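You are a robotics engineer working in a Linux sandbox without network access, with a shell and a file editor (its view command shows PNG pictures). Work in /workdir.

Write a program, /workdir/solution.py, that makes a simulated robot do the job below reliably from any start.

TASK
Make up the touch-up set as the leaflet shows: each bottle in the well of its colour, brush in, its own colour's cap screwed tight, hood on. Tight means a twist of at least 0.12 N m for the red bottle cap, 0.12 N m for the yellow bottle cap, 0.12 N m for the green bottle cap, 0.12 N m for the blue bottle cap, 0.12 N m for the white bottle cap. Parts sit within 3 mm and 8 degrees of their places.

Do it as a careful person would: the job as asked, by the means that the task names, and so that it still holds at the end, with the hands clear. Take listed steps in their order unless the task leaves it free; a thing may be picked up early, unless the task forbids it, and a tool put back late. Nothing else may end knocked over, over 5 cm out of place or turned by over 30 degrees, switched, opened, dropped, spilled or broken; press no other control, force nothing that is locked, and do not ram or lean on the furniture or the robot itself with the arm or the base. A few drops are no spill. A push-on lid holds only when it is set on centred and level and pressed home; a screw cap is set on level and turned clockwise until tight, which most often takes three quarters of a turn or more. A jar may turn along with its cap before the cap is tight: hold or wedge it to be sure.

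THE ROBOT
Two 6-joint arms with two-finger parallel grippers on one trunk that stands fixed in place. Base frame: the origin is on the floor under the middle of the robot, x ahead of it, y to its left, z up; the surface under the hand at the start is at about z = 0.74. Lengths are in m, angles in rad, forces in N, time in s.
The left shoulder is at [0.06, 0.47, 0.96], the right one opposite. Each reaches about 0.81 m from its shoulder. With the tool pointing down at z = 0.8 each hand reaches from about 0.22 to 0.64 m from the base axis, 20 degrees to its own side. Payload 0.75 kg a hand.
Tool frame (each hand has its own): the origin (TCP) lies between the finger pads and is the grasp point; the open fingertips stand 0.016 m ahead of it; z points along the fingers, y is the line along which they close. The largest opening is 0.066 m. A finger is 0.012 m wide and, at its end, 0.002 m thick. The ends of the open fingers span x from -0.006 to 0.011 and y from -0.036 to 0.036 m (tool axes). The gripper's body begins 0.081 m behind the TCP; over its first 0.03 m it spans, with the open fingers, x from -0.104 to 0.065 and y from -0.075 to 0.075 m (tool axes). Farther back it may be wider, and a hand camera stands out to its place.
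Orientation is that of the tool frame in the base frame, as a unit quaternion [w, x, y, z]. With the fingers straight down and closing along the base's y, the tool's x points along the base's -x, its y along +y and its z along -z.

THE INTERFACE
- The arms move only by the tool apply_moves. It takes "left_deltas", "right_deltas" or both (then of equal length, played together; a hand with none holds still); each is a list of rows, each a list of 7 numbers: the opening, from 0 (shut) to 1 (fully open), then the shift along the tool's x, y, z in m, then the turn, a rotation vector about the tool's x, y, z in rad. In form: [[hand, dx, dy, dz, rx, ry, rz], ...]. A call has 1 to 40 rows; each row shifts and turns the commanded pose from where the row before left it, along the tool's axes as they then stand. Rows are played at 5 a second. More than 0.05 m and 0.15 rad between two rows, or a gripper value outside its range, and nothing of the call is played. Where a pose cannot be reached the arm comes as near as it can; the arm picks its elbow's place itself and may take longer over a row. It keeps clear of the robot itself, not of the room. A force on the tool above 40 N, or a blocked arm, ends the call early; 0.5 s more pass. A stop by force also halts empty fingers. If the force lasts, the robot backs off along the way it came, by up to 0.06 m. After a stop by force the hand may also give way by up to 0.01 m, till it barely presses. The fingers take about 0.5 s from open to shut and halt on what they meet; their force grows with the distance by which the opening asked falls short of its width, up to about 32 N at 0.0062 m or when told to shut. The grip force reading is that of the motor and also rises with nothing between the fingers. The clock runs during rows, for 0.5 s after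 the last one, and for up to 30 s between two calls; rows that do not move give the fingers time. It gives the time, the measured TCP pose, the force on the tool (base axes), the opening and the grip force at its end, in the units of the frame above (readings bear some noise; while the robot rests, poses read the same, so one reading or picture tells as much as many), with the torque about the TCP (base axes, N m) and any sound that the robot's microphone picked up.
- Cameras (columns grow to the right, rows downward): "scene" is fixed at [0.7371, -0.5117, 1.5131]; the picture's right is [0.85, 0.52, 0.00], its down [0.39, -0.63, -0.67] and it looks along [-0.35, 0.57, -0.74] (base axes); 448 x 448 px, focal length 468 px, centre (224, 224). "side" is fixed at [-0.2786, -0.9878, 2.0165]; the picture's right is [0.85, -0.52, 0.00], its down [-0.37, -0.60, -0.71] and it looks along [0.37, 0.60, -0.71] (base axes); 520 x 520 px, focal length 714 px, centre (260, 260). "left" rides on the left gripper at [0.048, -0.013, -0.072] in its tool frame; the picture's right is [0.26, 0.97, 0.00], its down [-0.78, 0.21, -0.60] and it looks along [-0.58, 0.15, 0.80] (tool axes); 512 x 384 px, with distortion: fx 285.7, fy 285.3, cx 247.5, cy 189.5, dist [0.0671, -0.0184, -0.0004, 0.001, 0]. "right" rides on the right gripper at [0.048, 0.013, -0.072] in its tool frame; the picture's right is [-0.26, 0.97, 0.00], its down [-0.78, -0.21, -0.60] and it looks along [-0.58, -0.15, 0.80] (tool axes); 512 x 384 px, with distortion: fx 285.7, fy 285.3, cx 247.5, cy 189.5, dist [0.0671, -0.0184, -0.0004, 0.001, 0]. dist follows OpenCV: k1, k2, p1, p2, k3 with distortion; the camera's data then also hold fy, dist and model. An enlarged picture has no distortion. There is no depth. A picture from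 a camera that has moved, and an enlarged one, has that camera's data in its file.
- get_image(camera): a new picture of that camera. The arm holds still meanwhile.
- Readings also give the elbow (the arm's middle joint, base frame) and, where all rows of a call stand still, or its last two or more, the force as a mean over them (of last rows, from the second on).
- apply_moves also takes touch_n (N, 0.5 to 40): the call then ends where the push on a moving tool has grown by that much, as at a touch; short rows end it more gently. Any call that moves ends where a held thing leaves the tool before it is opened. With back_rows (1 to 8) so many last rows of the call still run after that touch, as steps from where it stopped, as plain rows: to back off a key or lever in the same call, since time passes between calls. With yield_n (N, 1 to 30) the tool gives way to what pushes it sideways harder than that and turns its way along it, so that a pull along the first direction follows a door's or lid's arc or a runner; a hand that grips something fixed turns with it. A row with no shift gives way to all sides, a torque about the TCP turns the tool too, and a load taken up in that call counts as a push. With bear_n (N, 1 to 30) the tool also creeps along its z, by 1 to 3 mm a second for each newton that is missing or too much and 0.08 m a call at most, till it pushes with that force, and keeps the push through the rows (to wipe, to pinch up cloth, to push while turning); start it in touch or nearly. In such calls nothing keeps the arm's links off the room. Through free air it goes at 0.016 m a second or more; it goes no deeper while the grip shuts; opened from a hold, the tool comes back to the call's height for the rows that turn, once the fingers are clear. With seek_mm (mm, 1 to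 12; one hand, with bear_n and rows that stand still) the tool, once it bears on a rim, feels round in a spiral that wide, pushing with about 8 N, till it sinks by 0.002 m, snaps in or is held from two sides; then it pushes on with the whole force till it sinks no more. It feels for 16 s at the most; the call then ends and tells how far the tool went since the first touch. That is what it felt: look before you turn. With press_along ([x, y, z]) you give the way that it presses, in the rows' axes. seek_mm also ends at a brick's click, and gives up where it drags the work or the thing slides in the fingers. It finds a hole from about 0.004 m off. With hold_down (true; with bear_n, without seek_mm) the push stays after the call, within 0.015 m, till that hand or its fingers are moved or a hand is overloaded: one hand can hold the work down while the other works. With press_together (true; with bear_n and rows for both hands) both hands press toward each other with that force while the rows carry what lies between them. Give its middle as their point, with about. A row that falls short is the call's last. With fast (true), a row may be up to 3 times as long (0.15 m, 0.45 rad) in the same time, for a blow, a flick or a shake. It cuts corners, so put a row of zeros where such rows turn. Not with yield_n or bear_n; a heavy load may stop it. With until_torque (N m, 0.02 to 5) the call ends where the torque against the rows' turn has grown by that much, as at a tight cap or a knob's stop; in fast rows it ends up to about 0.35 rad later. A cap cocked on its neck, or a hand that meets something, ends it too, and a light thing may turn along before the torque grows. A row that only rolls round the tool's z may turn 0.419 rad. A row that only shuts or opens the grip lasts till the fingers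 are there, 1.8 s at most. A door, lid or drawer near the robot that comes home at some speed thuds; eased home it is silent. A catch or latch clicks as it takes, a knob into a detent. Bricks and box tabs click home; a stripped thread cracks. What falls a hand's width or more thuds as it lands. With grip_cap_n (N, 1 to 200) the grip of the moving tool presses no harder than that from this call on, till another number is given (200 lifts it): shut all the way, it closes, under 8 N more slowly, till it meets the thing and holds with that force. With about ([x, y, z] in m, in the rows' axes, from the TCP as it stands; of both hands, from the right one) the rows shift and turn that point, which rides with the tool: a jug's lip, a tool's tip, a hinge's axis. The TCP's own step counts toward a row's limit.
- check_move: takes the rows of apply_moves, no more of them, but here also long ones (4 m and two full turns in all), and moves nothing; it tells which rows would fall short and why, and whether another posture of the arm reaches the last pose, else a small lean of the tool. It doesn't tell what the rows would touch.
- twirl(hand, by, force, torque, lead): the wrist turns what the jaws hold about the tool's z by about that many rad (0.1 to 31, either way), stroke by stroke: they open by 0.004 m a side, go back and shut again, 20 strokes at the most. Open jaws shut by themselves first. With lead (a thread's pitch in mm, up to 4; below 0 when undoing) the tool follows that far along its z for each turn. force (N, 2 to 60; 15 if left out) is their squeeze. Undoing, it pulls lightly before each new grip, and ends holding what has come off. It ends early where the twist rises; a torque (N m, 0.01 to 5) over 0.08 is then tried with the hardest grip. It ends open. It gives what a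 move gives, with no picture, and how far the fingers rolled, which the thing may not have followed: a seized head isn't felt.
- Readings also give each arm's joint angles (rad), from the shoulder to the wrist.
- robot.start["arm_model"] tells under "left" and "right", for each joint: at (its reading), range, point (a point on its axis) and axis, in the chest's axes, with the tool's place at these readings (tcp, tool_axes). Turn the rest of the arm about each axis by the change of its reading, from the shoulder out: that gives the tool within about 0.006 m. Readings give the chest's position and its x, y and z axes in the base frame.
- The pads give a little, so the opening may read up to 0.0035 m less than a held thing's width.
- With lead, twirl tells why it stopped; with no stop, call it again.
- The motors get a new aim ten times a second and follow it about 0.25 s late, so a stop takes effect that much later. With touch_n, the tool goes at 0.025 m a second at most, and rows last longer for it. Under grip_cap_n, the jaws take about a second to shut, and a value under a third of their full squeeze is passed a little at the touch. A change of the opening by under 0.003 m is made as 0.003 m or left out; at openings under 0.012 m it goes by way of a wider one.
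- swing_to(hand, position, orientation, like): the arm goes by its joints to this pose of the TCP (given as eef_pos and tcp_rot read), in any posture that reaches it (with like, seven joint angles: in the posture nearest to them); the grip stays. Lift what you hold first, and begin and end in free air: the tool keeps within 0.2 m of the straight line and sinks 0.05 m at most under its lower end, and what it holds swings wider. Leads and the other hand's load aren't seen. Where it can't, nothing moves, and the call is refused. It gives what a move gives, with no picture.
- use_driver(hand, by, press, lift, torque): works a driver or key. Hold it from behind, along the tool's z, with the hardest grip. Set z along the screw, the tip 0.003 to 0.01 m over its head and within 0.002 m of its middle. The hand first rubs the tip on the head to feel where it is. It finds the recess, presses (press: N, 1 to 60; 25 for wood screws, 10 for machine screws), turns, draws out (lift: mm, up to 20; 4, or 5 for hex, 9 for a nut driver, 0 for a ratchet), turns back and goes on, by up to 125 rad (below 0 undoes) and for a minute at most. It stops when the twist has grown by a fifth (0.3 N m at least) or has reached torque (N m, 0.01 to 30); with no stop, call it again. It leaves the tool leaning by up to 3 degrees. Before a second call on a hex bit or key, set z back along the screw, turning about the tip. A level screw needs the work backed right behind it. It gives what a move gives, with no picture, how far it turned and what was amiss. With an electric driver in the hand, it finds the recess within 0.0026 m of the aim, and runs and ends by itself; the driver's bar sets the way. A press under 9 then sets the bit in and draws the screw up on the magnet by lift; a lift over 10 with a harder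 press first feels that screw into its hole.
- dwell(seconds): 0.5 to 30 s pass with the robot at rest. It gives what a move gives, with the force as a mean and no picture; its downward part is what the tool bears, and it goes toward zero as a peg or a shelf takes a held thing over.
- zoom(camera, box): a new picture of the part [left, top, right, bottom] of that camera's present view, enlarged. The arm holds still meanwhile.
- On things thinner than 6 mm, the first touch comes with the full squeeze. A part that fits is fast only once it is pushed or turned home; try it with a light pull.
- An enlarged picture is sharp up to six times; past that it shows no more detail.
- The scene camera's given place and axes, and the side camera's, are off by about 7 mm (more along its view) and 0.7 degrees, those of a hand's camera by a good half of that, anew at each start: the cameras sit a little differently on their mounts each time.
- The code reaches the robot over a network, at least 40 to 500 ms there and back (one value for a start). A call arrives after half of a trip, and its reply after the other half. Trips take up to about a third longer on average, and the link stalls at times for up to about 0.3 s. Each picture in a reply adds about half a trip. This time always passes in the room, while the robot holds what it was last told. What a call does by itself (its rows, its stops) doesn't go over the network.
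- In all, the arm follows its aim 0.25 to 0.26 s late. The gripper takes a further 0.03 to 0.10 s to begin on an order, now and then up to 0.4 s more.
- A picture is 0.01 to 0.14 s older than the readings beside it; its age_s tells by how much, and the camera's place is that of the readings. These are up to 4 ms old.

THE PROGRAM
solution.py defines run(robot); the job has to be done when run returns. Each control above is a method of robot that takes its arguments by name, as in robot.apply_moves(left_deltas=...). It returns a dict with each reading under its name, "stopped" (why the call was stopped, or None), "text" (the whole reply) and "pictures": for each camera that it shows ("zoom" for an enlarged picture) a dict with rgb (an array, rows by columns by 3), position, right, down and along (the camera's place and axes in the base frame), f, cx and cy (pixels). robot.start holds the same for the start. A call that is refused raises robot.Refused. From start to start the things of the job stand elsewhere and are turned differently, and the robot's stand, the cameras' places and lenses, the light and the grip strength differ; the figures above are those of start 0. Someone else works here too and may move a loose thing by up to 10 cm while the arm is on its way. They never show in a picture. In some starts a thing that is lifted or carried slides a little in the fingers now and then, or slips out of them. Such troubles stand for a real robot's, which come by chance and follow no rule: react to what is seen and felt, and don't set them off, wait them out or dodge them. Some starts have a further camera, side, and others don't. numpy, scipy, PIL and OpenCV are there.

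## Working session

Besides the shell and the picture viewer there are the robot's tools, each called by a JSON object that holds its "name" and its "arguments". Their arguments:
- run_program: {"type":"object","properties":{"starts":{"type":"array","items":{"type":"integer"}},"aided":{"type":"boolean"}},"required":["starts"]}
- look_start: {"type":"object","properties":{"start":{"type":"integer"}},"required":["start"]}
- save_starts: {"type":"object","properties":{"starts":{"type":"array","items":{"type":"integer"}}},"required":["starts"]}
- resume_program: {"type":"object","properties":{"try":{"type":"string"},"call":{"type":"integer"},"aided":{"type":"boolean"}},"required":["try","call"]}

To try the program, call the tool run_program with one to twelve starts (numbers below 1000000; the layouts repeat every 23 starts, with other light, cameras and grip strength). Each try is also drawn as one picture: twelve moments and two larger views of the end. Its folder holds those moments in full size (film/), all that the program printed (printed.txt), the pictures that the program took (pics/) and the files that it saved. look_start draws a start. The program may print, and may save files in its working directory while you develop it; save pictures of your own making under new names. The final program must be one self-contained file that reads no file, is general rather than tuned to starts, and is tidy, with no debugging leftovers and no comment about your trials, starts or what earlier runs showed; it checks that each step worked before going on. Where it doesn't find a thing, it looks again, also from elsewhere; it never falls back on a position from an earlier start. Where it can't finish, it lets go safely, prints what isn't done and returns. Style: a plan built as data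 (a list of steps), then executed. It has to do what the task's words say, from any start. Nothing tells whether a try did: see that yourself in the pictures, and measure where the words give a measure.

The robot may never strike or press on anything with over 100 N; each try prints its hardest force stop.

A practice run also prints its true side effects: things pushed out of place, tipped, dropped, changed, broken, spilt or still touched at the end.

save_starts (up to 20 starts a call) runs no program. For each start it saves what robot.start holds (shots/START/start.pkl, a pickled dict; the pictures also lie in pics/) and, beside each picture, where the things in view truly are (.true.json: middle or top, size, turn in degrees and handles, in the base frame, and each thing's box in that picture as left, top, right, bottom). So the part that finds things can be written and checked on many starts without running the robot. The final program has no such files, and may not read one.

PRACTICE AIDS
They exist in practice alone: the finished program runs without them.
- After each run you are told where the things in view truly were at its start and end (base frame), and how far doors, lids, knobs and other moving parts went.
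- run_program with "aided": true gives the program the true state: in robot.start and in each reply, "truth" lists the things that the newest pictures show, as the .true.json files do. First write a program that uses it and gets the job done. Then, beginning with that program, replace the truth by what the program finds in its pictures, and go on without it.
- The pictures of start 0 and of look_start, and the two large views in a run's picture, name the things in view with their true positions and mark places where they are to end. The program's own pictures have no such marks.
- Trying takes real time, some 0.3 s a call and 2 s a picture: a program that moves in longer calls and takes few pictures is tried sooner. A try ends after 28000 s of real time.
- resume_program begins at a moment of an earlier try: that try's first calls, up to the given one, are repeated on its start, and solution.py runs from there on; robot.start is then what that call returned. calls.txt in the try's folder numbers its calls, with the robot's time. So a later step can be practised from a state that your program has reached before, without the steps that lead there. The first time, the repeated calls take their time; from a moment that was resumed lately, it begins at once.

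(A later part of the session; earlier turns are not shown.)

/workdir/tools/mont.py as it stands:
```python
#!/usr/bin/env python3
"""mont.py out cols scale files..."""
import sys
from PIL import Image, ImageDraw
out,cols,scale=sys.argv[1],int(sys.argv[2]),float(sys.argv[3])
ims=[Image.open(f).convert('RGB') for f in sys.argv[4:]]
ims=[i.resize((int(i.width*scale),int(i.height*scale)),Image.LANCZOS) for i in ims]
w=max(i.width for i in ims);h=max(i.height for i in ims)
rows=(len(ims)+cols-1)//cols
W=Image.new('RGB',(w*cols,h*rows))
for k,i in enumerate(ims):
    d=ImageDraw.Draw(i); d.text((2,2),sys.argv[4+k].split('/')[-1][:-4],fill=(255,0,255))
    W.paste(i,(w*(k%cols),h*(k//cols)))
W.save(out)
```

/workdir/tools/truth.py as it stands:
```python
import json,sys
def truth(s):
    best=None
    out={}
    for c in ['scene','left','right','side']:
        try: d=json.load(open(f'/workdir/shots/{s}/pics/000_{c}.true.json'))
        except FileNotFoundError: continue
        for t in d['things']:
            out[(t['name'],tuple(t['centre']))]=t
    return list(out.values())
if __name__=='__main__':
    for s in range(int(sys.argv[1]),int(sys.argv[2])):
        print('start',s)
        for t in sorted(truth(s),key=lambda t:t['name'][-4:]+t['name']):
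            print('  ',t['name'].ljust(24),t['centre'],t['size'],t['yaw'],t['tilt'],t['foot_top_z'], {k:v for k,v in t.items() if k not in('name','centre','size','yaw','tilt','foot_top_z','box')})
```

```bash
cd /workdir; ls runs; cat runs/006_start3/printed.txt | head -84 | cut -c1-190
```

```text
003_start3
004_start11
005_start11
006_start10
006_start3
start          0.0 None [ 0.3532 -0.0072  0.9678] [-0.8   0.34  0.23] [1.005, 0.778, 0.0, 0.672, 0.0, 1.705, 1.004] [0.5, 1.3, 0.6] [-0.03, 0.02, 0.01]
swing          1.5 None [ 0.4177 -0.1213  0.8966] [-1.95  1.95  0.  ] [0.773, 0.604, 0.0, 1.227, 0.002, 1.36, 0.771] [7.6, 7.7, -0.2] [-0.1, 0.06, -0.01]
dwell          3.2 None [ 0.4175 -0.1216  0.8967] [-1.95  1.95  0.  ] [0.773, 0.602, 0.0, 1.229, 0.002, 1.36, 0.771] [7.2, 6.8, -0.5] [-0.15, 0.1, -0.02]
zero           4.1 None [ 0.4175 -0.1217  0.8969] [-1.95  1.95  0.  ] [0.771, 0.602, 0.0, 1.23, 0.002, 1.36, 0.771] [6.5, 5.9, -1.7] [-0.15, 0.07, -0.01]
zero           5.0 None [ 0.4175 -0.1218  0.897 ] [-1.95  1.95  0.  ] [0.771, 0.6, 0.0, 1.23, 0.002, 1.358, 0.771] [7.4, 5.6, -0.5] [-0.09, 0.02, 0.0]
+x 2mm         5.9 None [ 0.418  -0.1226  0.8972] [-1.95  1.95  0.  ] [0.77, 0.6, 0.0, 1.23, 0.002, 1.358, 0.768] [2.7, 2.5, -1.7] [-0.04, -0.01, -0.06]
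+x 2mm         6.8 None [ 0.4208 -0.1236  0.8987] [-1.6   1.83  0.  ] [0.764, 0.6, 0.0, 1.227, 0.002, 1.358, 0.763] [-1.6, -1.7, -2.7] [0.08, -0.14, -0.02]
+x 2mm         7.7 None [ 0.423  -0.1223  0.9025] [-1.37  1.49  0.  ] [0.764, 0.6, 0.0, 1.213, 0.002, 1.365, 0.761] [-2.6, -2.2, -2.8] [0.07, -0.15, 0.02]
+x 2mm         8.6 None [ 0.425  -0.1218  0.9048] [-1.15  1.15  0.  ] [0.761, 0.599, 0.0, 1.206, 0.002, 1.365, 0.759] [-3.9, -3.3, -1.8] [0.07, -0.13, 0.0]
+x 2mm         9.4 None [ 0.4269 -0.1221  0.9072] [-1.03  1.03  0.  ] [0.759, 0.599, 0.0, 1.197, 0.002, 1.37, 0.757] [-4.8, -3.8, -1.7] [0.08, -0.17, -0.01]
+x 2mm         10.3 None [ 0.4299 -0.1222  0.9114] [-0.69  0.8   0.  ] [0.754, 0.599, 0.0, 1.183, 0.002, 1.379, 0.752] [-6.4, -5.3, -1.1] [0.07, -0.14, 0.0]
+x 2mm         11.3 None [ 0.4313 -0.1216  0.9131] [-0.46  0.69  0.  ] [0.752, 0.599, 0.0, 1.176, 0.002, 1.381, 0.75] [-5.9, -6.2, -1.3] [0.08, -0.12, -0.03]
+x 2mm         12.2 None [ 0.4327 -0.1224  0.913 ] [-0.46  0.69  0.  ] [0.749, 0.602, 0.0, 1.171, 0.002, 1.384, 0.749] [-5.8, -5.2, 0.1] [0.02, -0.07, -0.04]
-x 2mm         13.1 None [ 0.4328 -0.1223  0.913 ] [-0.46  0.69  0.  ] [0.749, 0.602, 0.0, 1.171, 0.002, 1.384, 0.749] [-0.9, -1.0, 2.3] [-0.11, 0.07, 0.04]
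-x 2mm         14.0 None [ 0.4317 -0.1228  0.9105] [-0.69  0.8   0.11] [0.75, 0.602, 0.0, 1.18, 0.002, 1.379, 0.749] [3.6, 2.3, 1.8] [-0.09, 0.13, 0.04]
-x 2mm         14.9 None [ 0.4295 -0.1226  0.9082] [-0.92  1.03  0.11] [0.754, 0.602, 0.0, 1.187, 0.002, 1.375, 0.75] [4.1, 3.1, 2.3] [-0.1, 0.07, 0.01]
-x 2mm         15.8 None [ 0.427  -0.1222  0.9061] [-1.15  1.26  0.11] [0.757, 0.604, 0.0, 1.196, 0.002, 1.374, 0.754] [5.2, 3.9, 1.0] [-0.13, 0.12, 0.0]
-x 2mm         16.7 None [ 0.4247 -0.1211  0.9044] [-1.26  1.37  0.11] [0.763, 0.602, 0.0, 1.201, 0.002, 1.37, 0.759] [6.0, 5.4, 0.1] [-0.11, 0.08, 0.05]
-x 2mm         17.6 None [ 0.4223 -0.1218  0.9013] [-1.49  1.72  0.11] [0.764, 0.602, 0.0, 1.211, 0.002, 1.367, 0.761] [6.3, 5.7, 0.4] [-0.13, 0.09, 0.0]
-x 2mm         18.5 None [ 0.4197 -0.1222  0.8981] [-1.72  1.95  0.11] [0.768, 0.602, 0.0, 1.223, 0.002, 1.361, 0.764] [7.2, 6.2, 0.5] [-0.16, 0.07, 0.0]
-x 2mm         19.4 None [ 0.4183 -0.123   0.8966] [-1.95  1.95  0.11] [0.768, 0.6, 0.0, 1.23, 0.002, 1.36, 0.764] [7.4, 6.5, -0.3] [-0.15, 0.08, 0.04]
+y 2mm         20.3 None [ 0.4173 -0.1217  0.8971] [-1.95  1.95  0.11] [0.771, 0.6, 0.0, 1.23, 0.002, 1.358, 0.768] [3.8, 2.5, -1.7] [-0.04, 0.02, 0.02]
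+y 2mm         21.2 None [ 0.4173 -0.1204  0.8984] [-1.72  1.95  0.11] [0.773, 0.6, 0.0, 1.227, 0.002, 1.358, 0.77] [-1.3, -1.3, -3.1] [0.04, -0.09, 0.02]
+y 2mm         22.1 None [ 0.4175 -0.1177  0.9011] [-1.49  1.6   0.11] [0.777, 0.599, 0.0, 1.218, 0.002, 1.361, 0.773] [-2.7, -3.2, -2.0] [0.09, -0.12, 0.01]
+y 2mm         23.0 None [ 0.4176 -0.116   0.9036] [-1.26  1.37  0.11] [0.78, 0.599, 0.0, 1.211, 0.002, 1.367, 0.777] [-2.7, -2.6, -2.0] [0.09, -0.15, 0.03]
+y 2mm         23.9 None [ 0.4175 -0.1149  0.9048] [-1.26  1.26  0.11] [0.782, 0.599, 0.0, 1.206, 0.002, 1.367, 0.778] [-2.5, -2.2, -0.8] [0.03, -0.02, 0.02]
+y 2mm         24.7 None [ 0.4183 -0.1114  0.9094] [-0.8   0.92  0.11] [0.785, 0.599, 0.0, 1.192, 0.002, 1.374, 0.782] [-4.3, -5.3, -1.5] [0.08, -0.13, 0.01]
+y 2mm         25.6 None [ 0.4187 -0.11    0.9109] [-0.57  0.8   0.11] [0.787, 0.599, 0.0, 1.185, 0.002, 1.375, 0.784] [-6.7, -5.7, -0.7] [0.06, -0.13, 0.03]
+y 2mm         26.5 None [ 0.4176 -0.1083  0.9122] [-0.57  0.69  0.11] [0.791, 0.599, 0.0, 1.18, 0.002, 1.379, 0.787] [-5.6, -6.2, -2.0] [0.13, -0.08, 0.05]
-y 2mm         27.4 None [ 0.4176 -0.1082  0.9123] [-0.57  0.69  0.11] [0.791, 0.6, 0.0, 1.18, 0.002, 1.379, 0.787] [0.0, 0.0, 0.5] [-0.01, -0.03, -0.02]
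-y 2mm         28.3 None [ 0.4177 -0.1098  0.911 ] [-0.8   0.92  0.  ] [0.789, 0.6, 0.0, 1.183, 0.002, 1.379, 0.787] [2.9, 3.6, 1.6] [-0.12, 0.14, -0.01]
-y 2mm         29.2 None [ 0.417  -0.1109  0.9091] [-1.03  1.15  0.  ] [0.787, 0.6, 0.0, 1.19, 0.002, 1.377, 0.785] [3.4, 4.5, 2.5] [-0.13, 0.12, -0.01]
-y 2mm         30.1 None [ 0.4176 -0.1124  0.9082] [-1.03  1.15  0.  ] [0.784, 0.6, 0.0, 1.194, 0.002, 1.377, 0.782] [4.6, 4.4, 1.5] [-0.12, 0.05, -0.03]
-y 2mm         31.0 None [ 0.4177 -0.1145  0.9062] [-1.15  1.26  0.  ] [0.782, 0.6, 0.0, 1.201, 0.002, 1.374, 0.78] [5.0, 4.8, 1.4] [-0.12, 0.07, 0.01]
-y 2mm         31.9 None [ 0.4177 -0.116   0.9045] [-1.26  1.49  0.  ] [0.778, 0.599, 0.0, 1.206, 0.002, 1.37, 0.777] [5.3, 5.6, 0.7] [-0.11, 0.11, 0.01]
-y 2mm         32.8 None [ 0.4174 -0.118   0.9017] [-1.49  1.6   0.  ] [0.777, 0.599, 0.0, 1.216, 0.002, 1.365, 0.775] [6.2, 6.4, 0.1] [-0.12, 0.09, 0.0]
-y 2mm         33.7 None [ 0.4172 -0.1205  0.8988] [-1.72  1.83  0.  ] [0.773, 0.599, 0.0, 1.227, 0.002, 1.36, 0.771] [6.8, 7.1, -0.4] [-0.11, 0.11, -0.01]
+z 3mm         34.6 None [ 0.4174 -0.1209  0.8992] [-1.72  1.83  0.  ] [0.773, 0.599, 0.0, 1.229, 0.002, 1.36, 0.771] [6.3, 6.2, -1.3] [0.05, -0.11, -0.03]
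+z 3mm         35.5 None [ 0.4165 -0.1224  0.8994] [-1.95  2.18  0.  ] [0.771, 0.597, 0.0, 1.229, 0.002, 1.368, 0.77] [-0.9, -0.2, -3.7] [0.08, -0.13, -0.03]
+z 3mm         36.4 None [ 0.4169 -0.1225  0.9025] [-1.95  2.18  0.  ] [0.771, 0.597, 0.0, 1.22, 0.002, 1.379, 0.77] [-0.2, 1.0, -3.0] [0.1, -0.14, -0.04]
+z 3mm         37.4 None [ 0.4165 -0.1226  0.9043] [-2.06  2.29  0.  ] [0.771, 0.593, 0.0, 1.218, 0.002, 1.384, 0.77] [1.2, 0.0, -4.1] [0.1, -0.15, -0.03]
+z 3mm         38.2 None [ 0.417  -0.1221  0.9078] [-1.95  2.18  0.11] [0.771, 0.592, 0.0, 1.21, 0.002, 1.395, 0.77] [-0.9, 0.1, -3.0] [0.08, -0.13, -0.02]
+z 3mm         39.1 None [ 0.4172 -0.122   0.9116] [-1.95  2.29  0.11] [0.771, 0.59, 0.0, 1.199, 0.002, 1.405, 0.77] [0.4, 0.2, -3.3] [0.08, -0.11, -0.02]
+z 3mm         40.0 None [ 0.4167 -0.1224  0.9142] [-2.06  2.29  0.  ] [0.771, 0.586, 0.0, 1.197, 0.002, 1.412, 0.77] [0.2, 0.0, -3.6] [0.1, -0.11, 0.03]
+z 3mm         40.9 None [ 0.417  -0.1223  0.9171] [-2.06  2.29  0.  ] [0.771, 0.585, 0.0, 1.19, 0.002, 1.421, 0.77] [1.3, 1.7, -3.3] [0.06, -0.12, -0.02]
-z 3mm         41.8 None [ 0.4178 -0.1216  0.9185] [-1.72  1.95  0.  ] [0.771, 0.581, 0.0, 1.19, 0.002, 1.415, 0.77] [6.8, 6.9, 0.3] [-0.09, 0.07, -0.02]
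-z 3mm         42.7 None [ 0.4181 -0.1213  0.9177] [-1.6   1.83  0.  ] [0.771, 0.581, 0.0, 1.194, 0.002, 1.408, 0.77] [6.6, 6.7, 0.5] [-0.16, 0.13, 0.01]
-z 3mm         43.6 None [ 0.4185 -0.1212  0.9164] [-1.37  1.6   0.  ] [0.77, 0.581, 0.0, 1.199, 0.002, 1.401, 0.768] [5.9, 5.9, 1.3] [-0.12, 0.09, -0.02]
-z 3mm         44.5 None [ 0.4189 -0.1212  0.9153] [-1.26  1.49  0.  ] [0.77, 0.581, 0.0, 1.203, 0.002, 1.393, 0.768] [6.1, 4.9, 0.6] [-0.13, 0.1, -0.01]
-z 3mm         45.4 None [ 0.4185 -0.1219  0.9124] [-1.26  1.6   0.  ] [0.77, 0.581, 0.0, 1.213, 0.002, 1.384, 0.768] [5.1, 5.9, 1.4] [-0.11, 0.11, 0.01]
-z 3mm         46.3 None [ 0.4188 -0.1217  0.9115] [-1.15  1.37  0.  ] [0.77, 0.579, 0.0, 1.216, 0.002, 1.377, 0.768] [5.0, 4.6, 0.5] [-0.11, 0.1, -0.03]
-z 3mm         47.2 None [ 0.4187 -0.1219  0.9086] [-1.15  1.26  0.  ] [0.77, 0.579, 0.0, 1.227, 0.002, 1.367, 0.768] [4.5, 5.5, 1.4] [-0.07, 0.09, -0.01]
-z 3mm         48.1 None [ 0.4192 -0.1214  0.9084] [-1.03  1.15  0.  ] [0.77, 0.579, 0.0, 1.227, 0.002, 1.361, 0.768] [4.4, 4.3, 0.6] [-0.11, 0.12, -0.01]
rz .02         49.0 None [ 0.4193 -0.1218  0.9081] [-1.15  1.15 -0.92] [0.77, 0.579, 0.0, 1.229, 0.002, 1.361, 0.784] [2.8, 2.1, 1.4] [0.01, 0.1, -0.01]
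rz .02         49.9 None [ 0.4194 -0.122   0.908 ] [-1.15  1.03 -2.29] [0.77, 0.579, 0.0, 1.229, 0.0, 1.361, 0.81] [2.2, 2.8, 0.8] [0.02, 0.07, 0.0]
rz .02         50.8 None [ 0.419  -0.1219  0.9077] [-1.03  1.15 -2.98] [0.77, 0.579, 0.0, 1.23, 0.002, 1.36, 0.82] [4.9, 4.0, 0.4] [-0.17, 0.08, 0.02]
rz .02         51.7 None [ 0.4188 -0.1219  0.9075] [-1.15  1.03 -4.47] [0.77, 0.579, 0.0, 1.23, 0.0, 1.36, 0.848] [1.6, 1.3, 0.0] [0.03, -0.02, 0.01]
rz .02         52.6 None [ 0.4185 -0.1216  0.9074] [-1.15  1.15 -5.16] [0.77, 0.579, 0.0, 1.23, 0.002, 1.36, 0.86] [4.0, 3.2, 0.6] [-0.14, 0.11, 0.02]
-rz .02        53.5 None [ 0.4187 -0.1219  0.9073] [-1.15  1.03 -4.93] [0.77, 0.579, 0.0, 1.23, 0.0, 1.36, 0.857] [2.2, 0.9, -0.2] [0.11, -0.03, -0.05]
-rz .02        54.4 None [ 0.4184 -0.1218  0.9073] [-1.15  1.15 -3.44] [0.77, 0.579, 0.0, 1.232, 0.002, 1.36, 0.829] [-2.1, -1.4, -0.8] [0.04, -0.13, 0.02]
-rz .02        55.3 None [ 0.4183 -0.1216  0.9074] [-1.03  1.26 -2.52] [0.77, 0.579, 0.0, 1.23, 0.003, 1.36, 0.812] [3.4, 2.9, 0.9] [-0.09, 0.01, -0.02]
-rz .02        56.2 None [ 0.4185 -0.122   0.9073] [-1.15  1.15 -1.83] [0.77, 0.579, 0.0, 1.232, 0.002, 1.36, 0.799] [1.1, 1.8, 0.5] [0.09, -0.01, 0.0]
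-rz .02        57.1 None [ 0.4183 -0.1218  0.9073] [-1.15  1.26 -0.23] [0.77, 0.579, 0.0, 1.232, 0.002, 1.36, 0.773] [-1.7, -0.8, -0.7] [0.0, -0.14, -0.05]
ry .02         58.0 None [ 0.4176 -0.1216  0.9114] [-0.8   1.95 -0.11] [0.768, 0.579, 0.0, 1.218, 0.014, 1.379, 0.764] [-4.6, -4.0, -0.2] [0.02, -0.07, -0.02]
ry .02         58.9 None [ 0.4179 -0.1217  0.9129] [-0.57  2.98  0.  ] [0.761, 0.586, 0.0, 1.201, 0.028, 1.4, 0.756] [-5.9, -6.1, -1.2] [0.07, -0.15, -0.01]
ry .02         59.8 None [ 0.418  -0.1216  0.9133] [-0.92  3.78  0.  ] [0.757, 0.597, 0.0, 1.182, 0.037, 1.422, 0.752] [-6.4, -5.7, -1.5] [0.06, -0.15, 0.01]
ry .02         60.7 None [ 0.4181 -0.1213  0.9125] [-0.69  5.04 -0.11] [0.752, 0.609, 0.0, 1.166, 0.052, 1.438, 0.745] [-7.4, -6.9, -0.8] [0.09, -0.13, 0.0]
ry .02         61.6 None [ 0.4175 -0.1216  0.9129] [-0.57  6.07 -0.11] [0.747, 0.614, 0.0, 1.154, 0.066, 1.457, 0.738] [-6.2, -5.6, -1.1] [0.08, -0.16, -0.05]
-ry .02        62.5 None [ 0.4187 -0.121   0.9128] [-0.69  5.5  -0.11] [0.749, 0.616, 0.0, 1.154, 0.058, 1.452, 0.742] [3.2, 1.1, 1.1] [-0.08, 0.13, 0.0]
-ry .02        63.4 None [ 0.4198 -0.1205  0.9098] [-0.92  4.59  0.  ] [0.754, 0.616, 0.0, 1.162, 0.045, 1.433, 0.747] [3.5, 3.5, 0.8] [-0.07, 0.12, 0.01]
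-ry .02        64.3 None [ 0.4189 -0.1209  0.9029] [-1.26  4.01 -0.11] [0.759, 0.616, 0.0, 1.185, 0.031, 1.408, 0.754] [6.9, 5.5, 1.0] [-0.03, 0.13, -0.01]
-ry .02        65.2 None [ 0.4193 -0.1222  0.8987] [-1.95  3.33  0.  ] [0.763, 0.616, 0.0, 1.201, 0.016, 1.391, 0.759] [7.5, 6.5, 0.3] [-0.02, 0.17, -0.02]
-ry .02        66.1 None [ 0.4189 -0.1221  0.897 ] [-1.95  2.29 -0.11] [0.768, 0.607, 0.0, 1.22, 0.005, 1.367, 0.766] [7.3, 6.8, -0.6] [-0.04, 0.11, -0.01]
+y 10cm        67.8 None [ 0.4185 -0.0229  0.9117] [-0.8   0.69  0.11] [0.894, 0.944, 0.0, 0.548, 0.002, 1.669, 0.892] [-8.1, -9.2, -2.1] [0.03, -0.06, 0.03]
dwell          69.4 None [ 0.419  -0.0223  0.9119] [-0.8   0.69  0.  ] [0.895, 0.949, 0.0, 0.538, 0.002, 1.674, 0.894] [-7.9, -9.6, -1.3] [0.1, -0.1, 0.02]
-y 10cm        71.1 None [ 0.4174 -0.1187  0.8974] [-1.83  2.06 -0.23] [0.777, 0.609, 0.0, 1.215, 0.002, 1.368, 0.778] [7.4, 7.3, -0.4] [-0.05, 0.16, -0.06]
dwell          72.8 None [ 0.4167 -0.1196  0.8969] [-2.06  2.06 -0.11] [0.777, 0.606, 0.0, 1.222, 0.002, 1.365, 0.777] [6.3, 6.9, -0.9] [-0.06, 0.15, -0.04]
t: 71.1
left_eef_pos: [0.4169, 0.3683, 1.0033]
left_tcp_rot: [-0.005, 0.0, 1.0, -0.001]
left_contact_force: [-0.2, 0.9, 0.1]
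left_wrist_torque: [0.01, 0.01, -0.03]
left_finger_gap: 0.066
left_gripper_force: 0.0
```

```bash
cd /workdir
cat > tools/dev.py <<'E'
import numpy as np, time, os, sys, pickle, cv2
from scipy.spatial.transform import Rotation as Rot
np.set_printoptions(precision=4,suppress=True,linewidth=200)
def R(q): return Rot.from_quat([q[1],q[2],q[3],q[0]]).as_matrix()
def Q(M):
    q=Rot.from_matrix(M).as_quat(); return [float(q[3]),float(q[0]),float(q[1]),float(q[2])]
DOWN=np.diag([-1.,1,-1])
def rz(a): return Rot.from_euler('z',a,degrees=True).as_matrix()
def ry(a): return Rot.from_euler('y',a,degrees=True).as_matrix()
def rx(a): return Rot.from_euler('x',a,degrees=True).as_matrix()
def proj(p,P):
    d=np.asarray(P,float)-p['position']
    z=d@p['along']
    return np.stack([p['cx']+p['f']*(d@p['right'])/z,p['cy']+p['f']*(d@p['down'])/z],-1),z
def zoomat(robot,cam,P,size):
    full=robot.get_image(camera=cam)['pictures'][cam]
    (u,v),z=proj(full,P)
    H,W=full['rgb'].shape[:2]
    h=min(H,full['f']*size/z); w=h*W/H
    l=np.clip(u-w/2,0,W-w); t=np.clip(v-h/2,0,H-h)
    return robot.zoom(camera=cam,box=[int(l),int(t),int(l+w),int(t+h)])['pictures']['zoom']
def viewpose(P,az,pitch,dist,hand):
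    """tool pose whose camera sees P at ~ 18 deg above the optical axis"""
    M=rz(az)@ry(-pitch)@DOWN
    s=1 if hand=='right' else -1
    c=np.array([0.048,0.013*s,-0.072])
    d=np.array([-0.30,-0.08*s,0.95])
    return np.asarray(P)-M@(c+d*dist),M
E
cat > solution.py <<'E'
import sys; sys.path.insert(0,'/workdir/tools')
from dev import *
def run(robot):
    out=[]
    def shot(hand,P,az,pitch,dist,sizes):
        p,M=viewpose(P,az,pitch,dist,hand)
        p=p+[0,0,0.018]
        try: r=robot.swing_to(hand=hand,position=p.tolist(),orientation=Q(M))
        except robot.Refused as e:
            print('refused',P,az,pitch,str(e)[:80]); return
        r=robot.dwell(seconds=0.5)
        for s in sizes:
            out.append((hand,r,zoomat(robot,hand,P,s)))
    robot.swing_to(hand='right',position=[0.3,-0.3,1.0],orientation=Q(DOWN))
    shot('left',[0.495,0.226,0.77],-30,0,0.21,[0.09,0.2])
    shot('left',[0.495,0.226,0.77],-60,25,0.21,[0.09,0.2])
    shot('left',[0.495,0.13,0.77],-10,15,0.25,[0.12,0.25])
    shot('left',[0.495,0.04,0.77],-45,20,0.24,[0.09,0.2])
    shot('left',[0.33,0.319,0.78],-30,0,0.19,[0.08])
    shot('left',[0.417,0.455,0.78],0,40,0.20,[0.08])
    shot('left',[0.511,0.391,0.78],0,30,0.20,[0.08])
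    shot('left',[0.53,0.34,0.76],-30,-10,0.21,[0.07])
    shot('left',[0.57,0.13,0.85],-30,15,0.19,[0.12,0.2])
    robot.swing_to(hand='left',position=[0.3,0.3,1.0],orientation=Q(DOWN))
    shot('right',[0.33,-0.197,0.76],30,-10,0.17,[0.06])
    shot('right',[0.389,-0.218,0.765],30,30,0.17,[0.06])
    shot('right',[0.495,0.02,0.77],70,30,0.2,[0.09,0.2])
    shot('right',[0.495,0.04,0.77],30,45,0.22,[0.09,0.2])
    shot('right',[0.40,0.06,0.78],50,20,0.22,[0.12,0.2])
    pickle.dump(out,open('shots.pkl','wb'))
E
```

```text
(no output)
```

{"name": "run_program", "arguments": {"starts": [3]}}

```text
start 3: the program ran to its end; ended at 59 s after 74 calls; force stops 0; side effects: none; picture: runs/007_start3/film.png
truly, at the start (base frame, m): red touch-up bottle middle [0.336, 0.391, 0.78], turned 9.0 degrees; brush insert middle [0.58, 0.388, 0.76], turned 38.0 degrees; yellow touch-up bottle middle [0.511, 0.391, 0.78], turned -14.0 degrees; brush insert middle [0.324, 0.047, 0.76], turned 86.0 degrees; green touch-up bottle middle [0.417, 0.455, 0.78], turned 168.0 degrees; brush insert middle [0.523, -0.157, 0.76], turned 40.0 degrees; blue touch-up bottle middle [0.33, 0.319, 0.78], turned 131.0 degrees; brush insert middle [0.33, -0.197, 0.76], turned -155.0 degrees; white touch-up bottle middle [0.494, 0.477, 0.78], turned -16.0 degrees; brush insert middle [0.53, 0.34, 0.76], turned -100.0 degrees; clear hood middle [0.57, 0.13, 0.801], turned -90.0 degrees; red bottle cap middle [0.418, -0.011, 0.765], turned 168.0 degrees; yellow bottle cap middle [0.554, -0.213, 0.765], turned 101.0 degrees; green bottle cap middle [0.287, -0.055, 0.765], turned 37.0 degrees; blue bottle cap middle [0.389, -0.218, 0.765], turned 110.0 degrees; white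 bottle cap middle [0.32, -0.145, 0.765], turned 152.0 degrees
truly, at the end (base frame, m): red touch-up bottle middle [0.336, 0.391, 0.78], turned 9.0 degrees; brush insert middle [0.58, 0.388, 0.76], turned 38.0 degrees; yellow touch-up bottle middle [0.511, 0.391, 0.78], turned -14.0 degrees; brush insert middle [0.324, 0.047, 0.76], turned 86.0 degrees; green touch-up bottle middle [0.417, 0.455, 0.78], turned 168.0 degrees; brush insert middle [0.523, -0.157, 0.76], turned 40.0 degrees; blue touch-up bottle middle [0.33, 0.319, 0.78], turned 131.0 degrees; brush insert middle [0.33, -0.197, 0.76], turned -155.0 degrees; white touch-up bottle middle [0.494, 0.477, 0.78], turned -16.0 degrees; brush insert middle [0.53, 0.34, 0.76], turned -100.0 degrees; clear hood middle [0.57, 0.13, 0.801], turned -90.0 degrees; red bottle cap middle [0.418, -0.011, 0.765], turned 168.0 degrees; yellow bottle cap middle [0.554, -0.213, 0.765], turned 101.0 degrees; green bottle cap middle [0.287, -0.055, 0.765], turned 37.0 degrees; blue bottle cap middle [0.389, -0.218, 0.765], turned 110.0 degrees; white bottle cap middle [0.32, -0.145, 0.765], turned 152.0 degrees
```

```bash
cd /workdir; tools/mont.py view/a.png 3 1 $(ls runs/007_start3/pics/*zoom.png | head -9);  tools/mont.py view/b.png 3 1 $(ls runs/007_start3/pics/*zoom.png | tail -n +10)
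```

```text
(no output)
```

View /workdir/view/a.png

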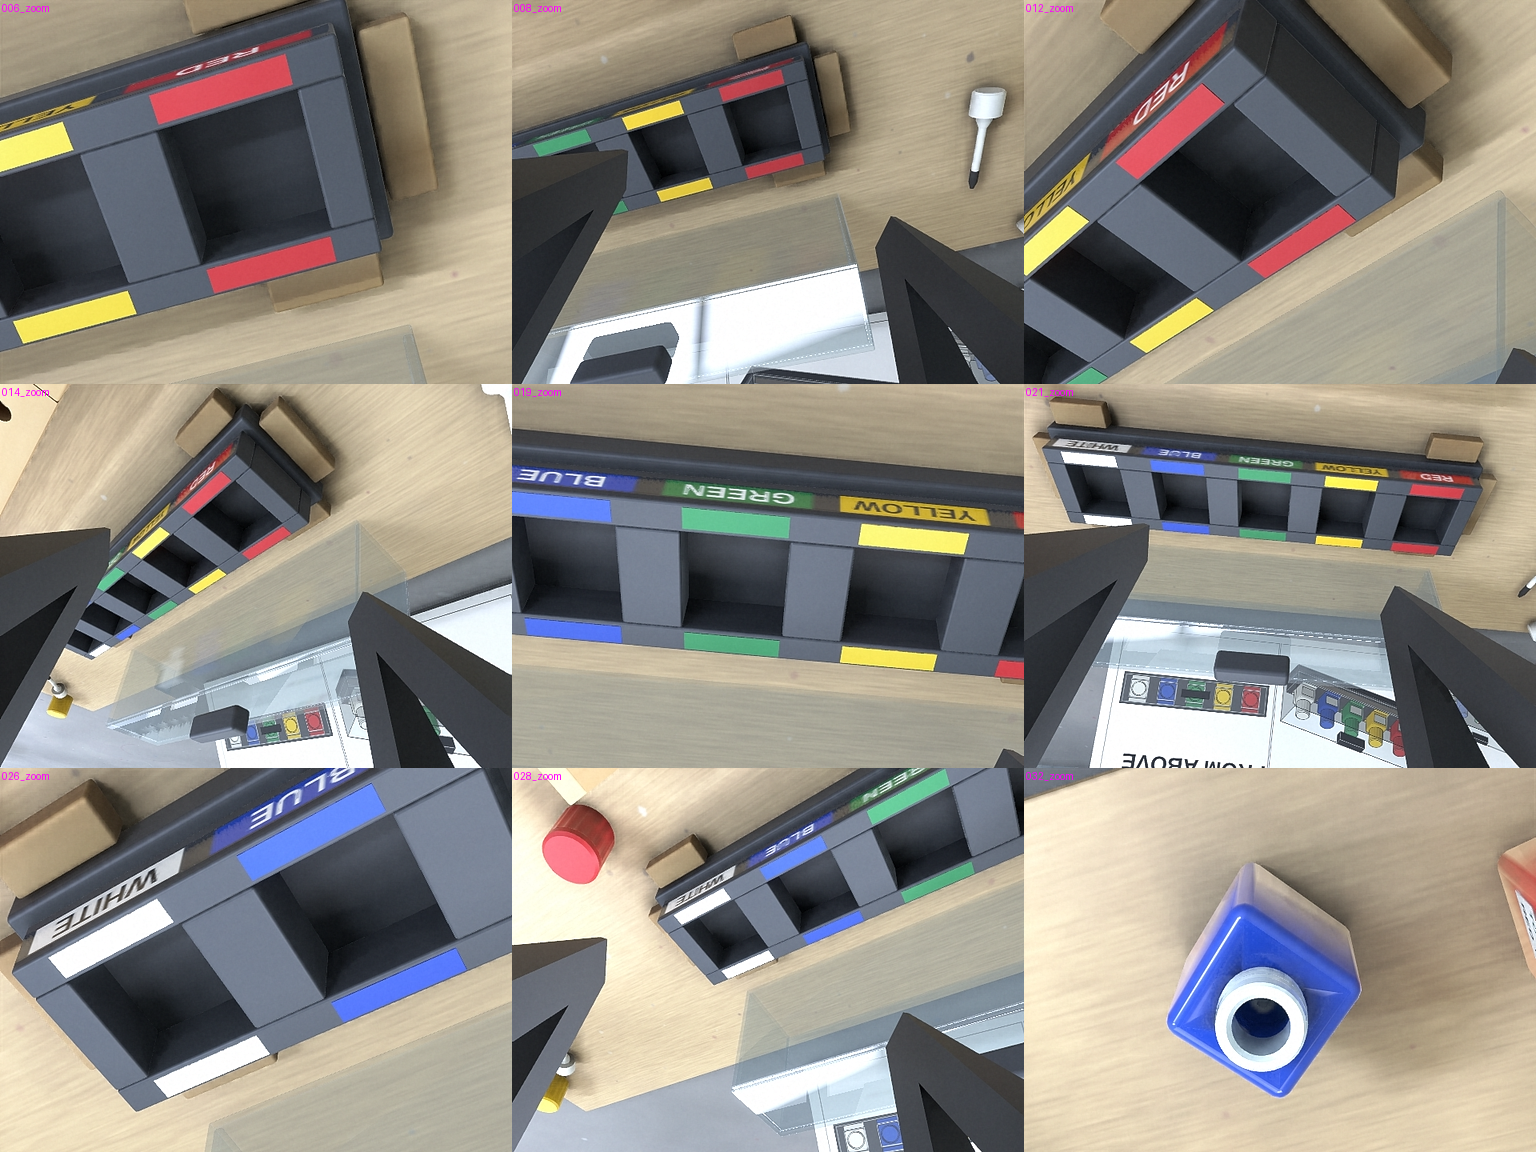

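View /workdir/view/b.png

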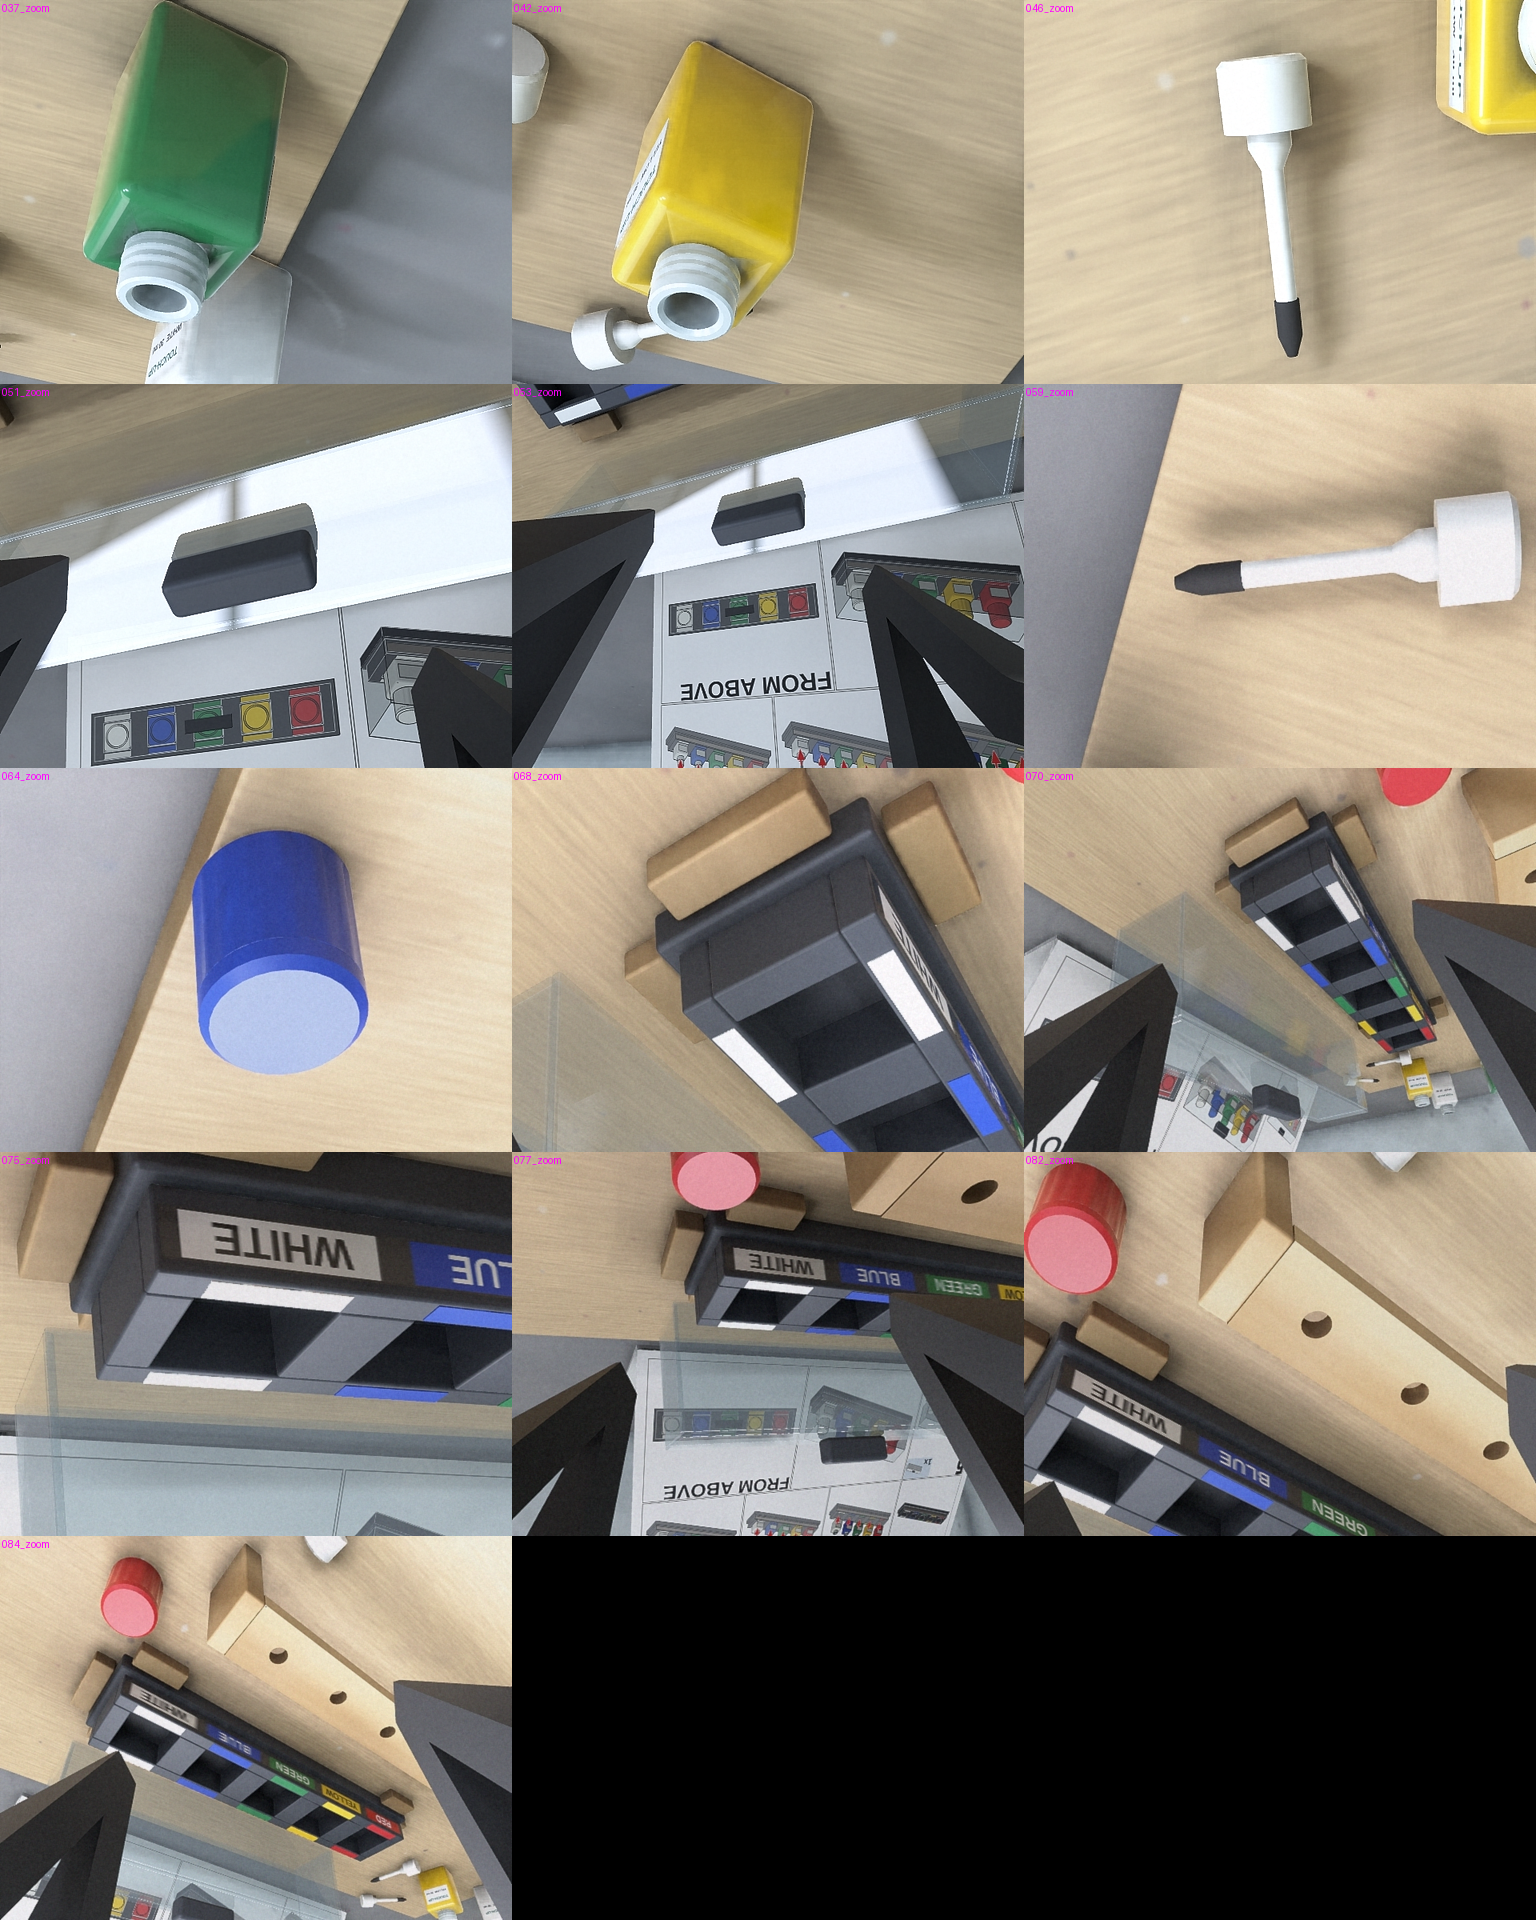

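```bash
cd /workdir
python3 - <<'E'
import sys; sys.path.insert(0,'tools')
from truth import truth
import numpy as np, cv2
off={1:(0,.05),2:(.05,0),3:(0,.1),4:(0,.05),5:(.05,.1),6:(.1,0),22:(.1,.05)}
col={'red':(0,0,255),'yellow':(0,200,230),'green':(0,160,0),'blue':(255,0,0),'white':(120,120,120)}
S=620
tiles=[]
for s in range(23):
    im=np.full((280,620,3),255,np.uint8)
    ox,oy=off.get(s,(0,0))
    f=lambda x,y:(int((0.53+oy-y)*S),int((0.68+ox-x)*S))
    def rect(c,yaw,l,w,k,th=1):
        a=np.radians(yaw);u=np.array([np.cos(a),np.sin(a)]);v=np.array([-u[1],u[0]])
        cv2.polylines(im,[np.array([f(*(np.array(c[:2])+i*u*l/2+j*v*w/2)) for i,j in((1,1),(1,-1),(-1,-1),(-1,1))])],True,k,th)
    rect((0.445+ox,0.035+oy),0,0.33,0.73,(150,200,220))
    rect((0.48+ox,0.03+oy),0,0.056,0.26,(0,0,0),2)
    rect((0.385+ox,0.03+oy),0,0.022,0.23,(50,120,170),2)
    for t in truth(s):
        n=t['name'];c=t['centre']
        if 'hood' in n: rect(c,t['yaw'],.26,.056,(200,150,100))
        elif 'touch' in n:
            if t['tilt']==0: rect(c,t['yaw'],.03,.03,col[n.split()[0]],2)
            else: cv2.drawMarker(im,f(*c[:2]),col[n.split()[0]],cv2.MARKER_STAR,24,2)
        elif 'cap' in n: cv2.circle(im,f(*c[:2]),8,col[n.split()[0]],-1 if t['tilt']==0 else 2)
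        else:
            a=np.radians(t['yaw']-90);u=np.array([np.cos(a),np.sin(a)])*np.sin(np.radians(t['tilt']))
            cv2.line(im,f(*(c[:2]-u*.027)),f(*(c[:2]+u*.027)),(200,0,200),2); cv2.circle(im,f(*(c[:2]+u*.02)),5,(200,0,200),-1)
    cv2.putText(im,f'{s} {ox},{oy}',(5,20),0,.6,(0,0,0),2)
    tiles.append(im[:,:580])
tiles.append(tiles[0]*0)
cv2.imwrite('view/a.png',cv2.resize(np.vstack([np.hstack(tiles[i:i+3]) for i in range(0,24,3)]),None,fx=.85,fy=.85,interpolation=cv2.INTER_AREA))
E
```

```text
(no output)
```

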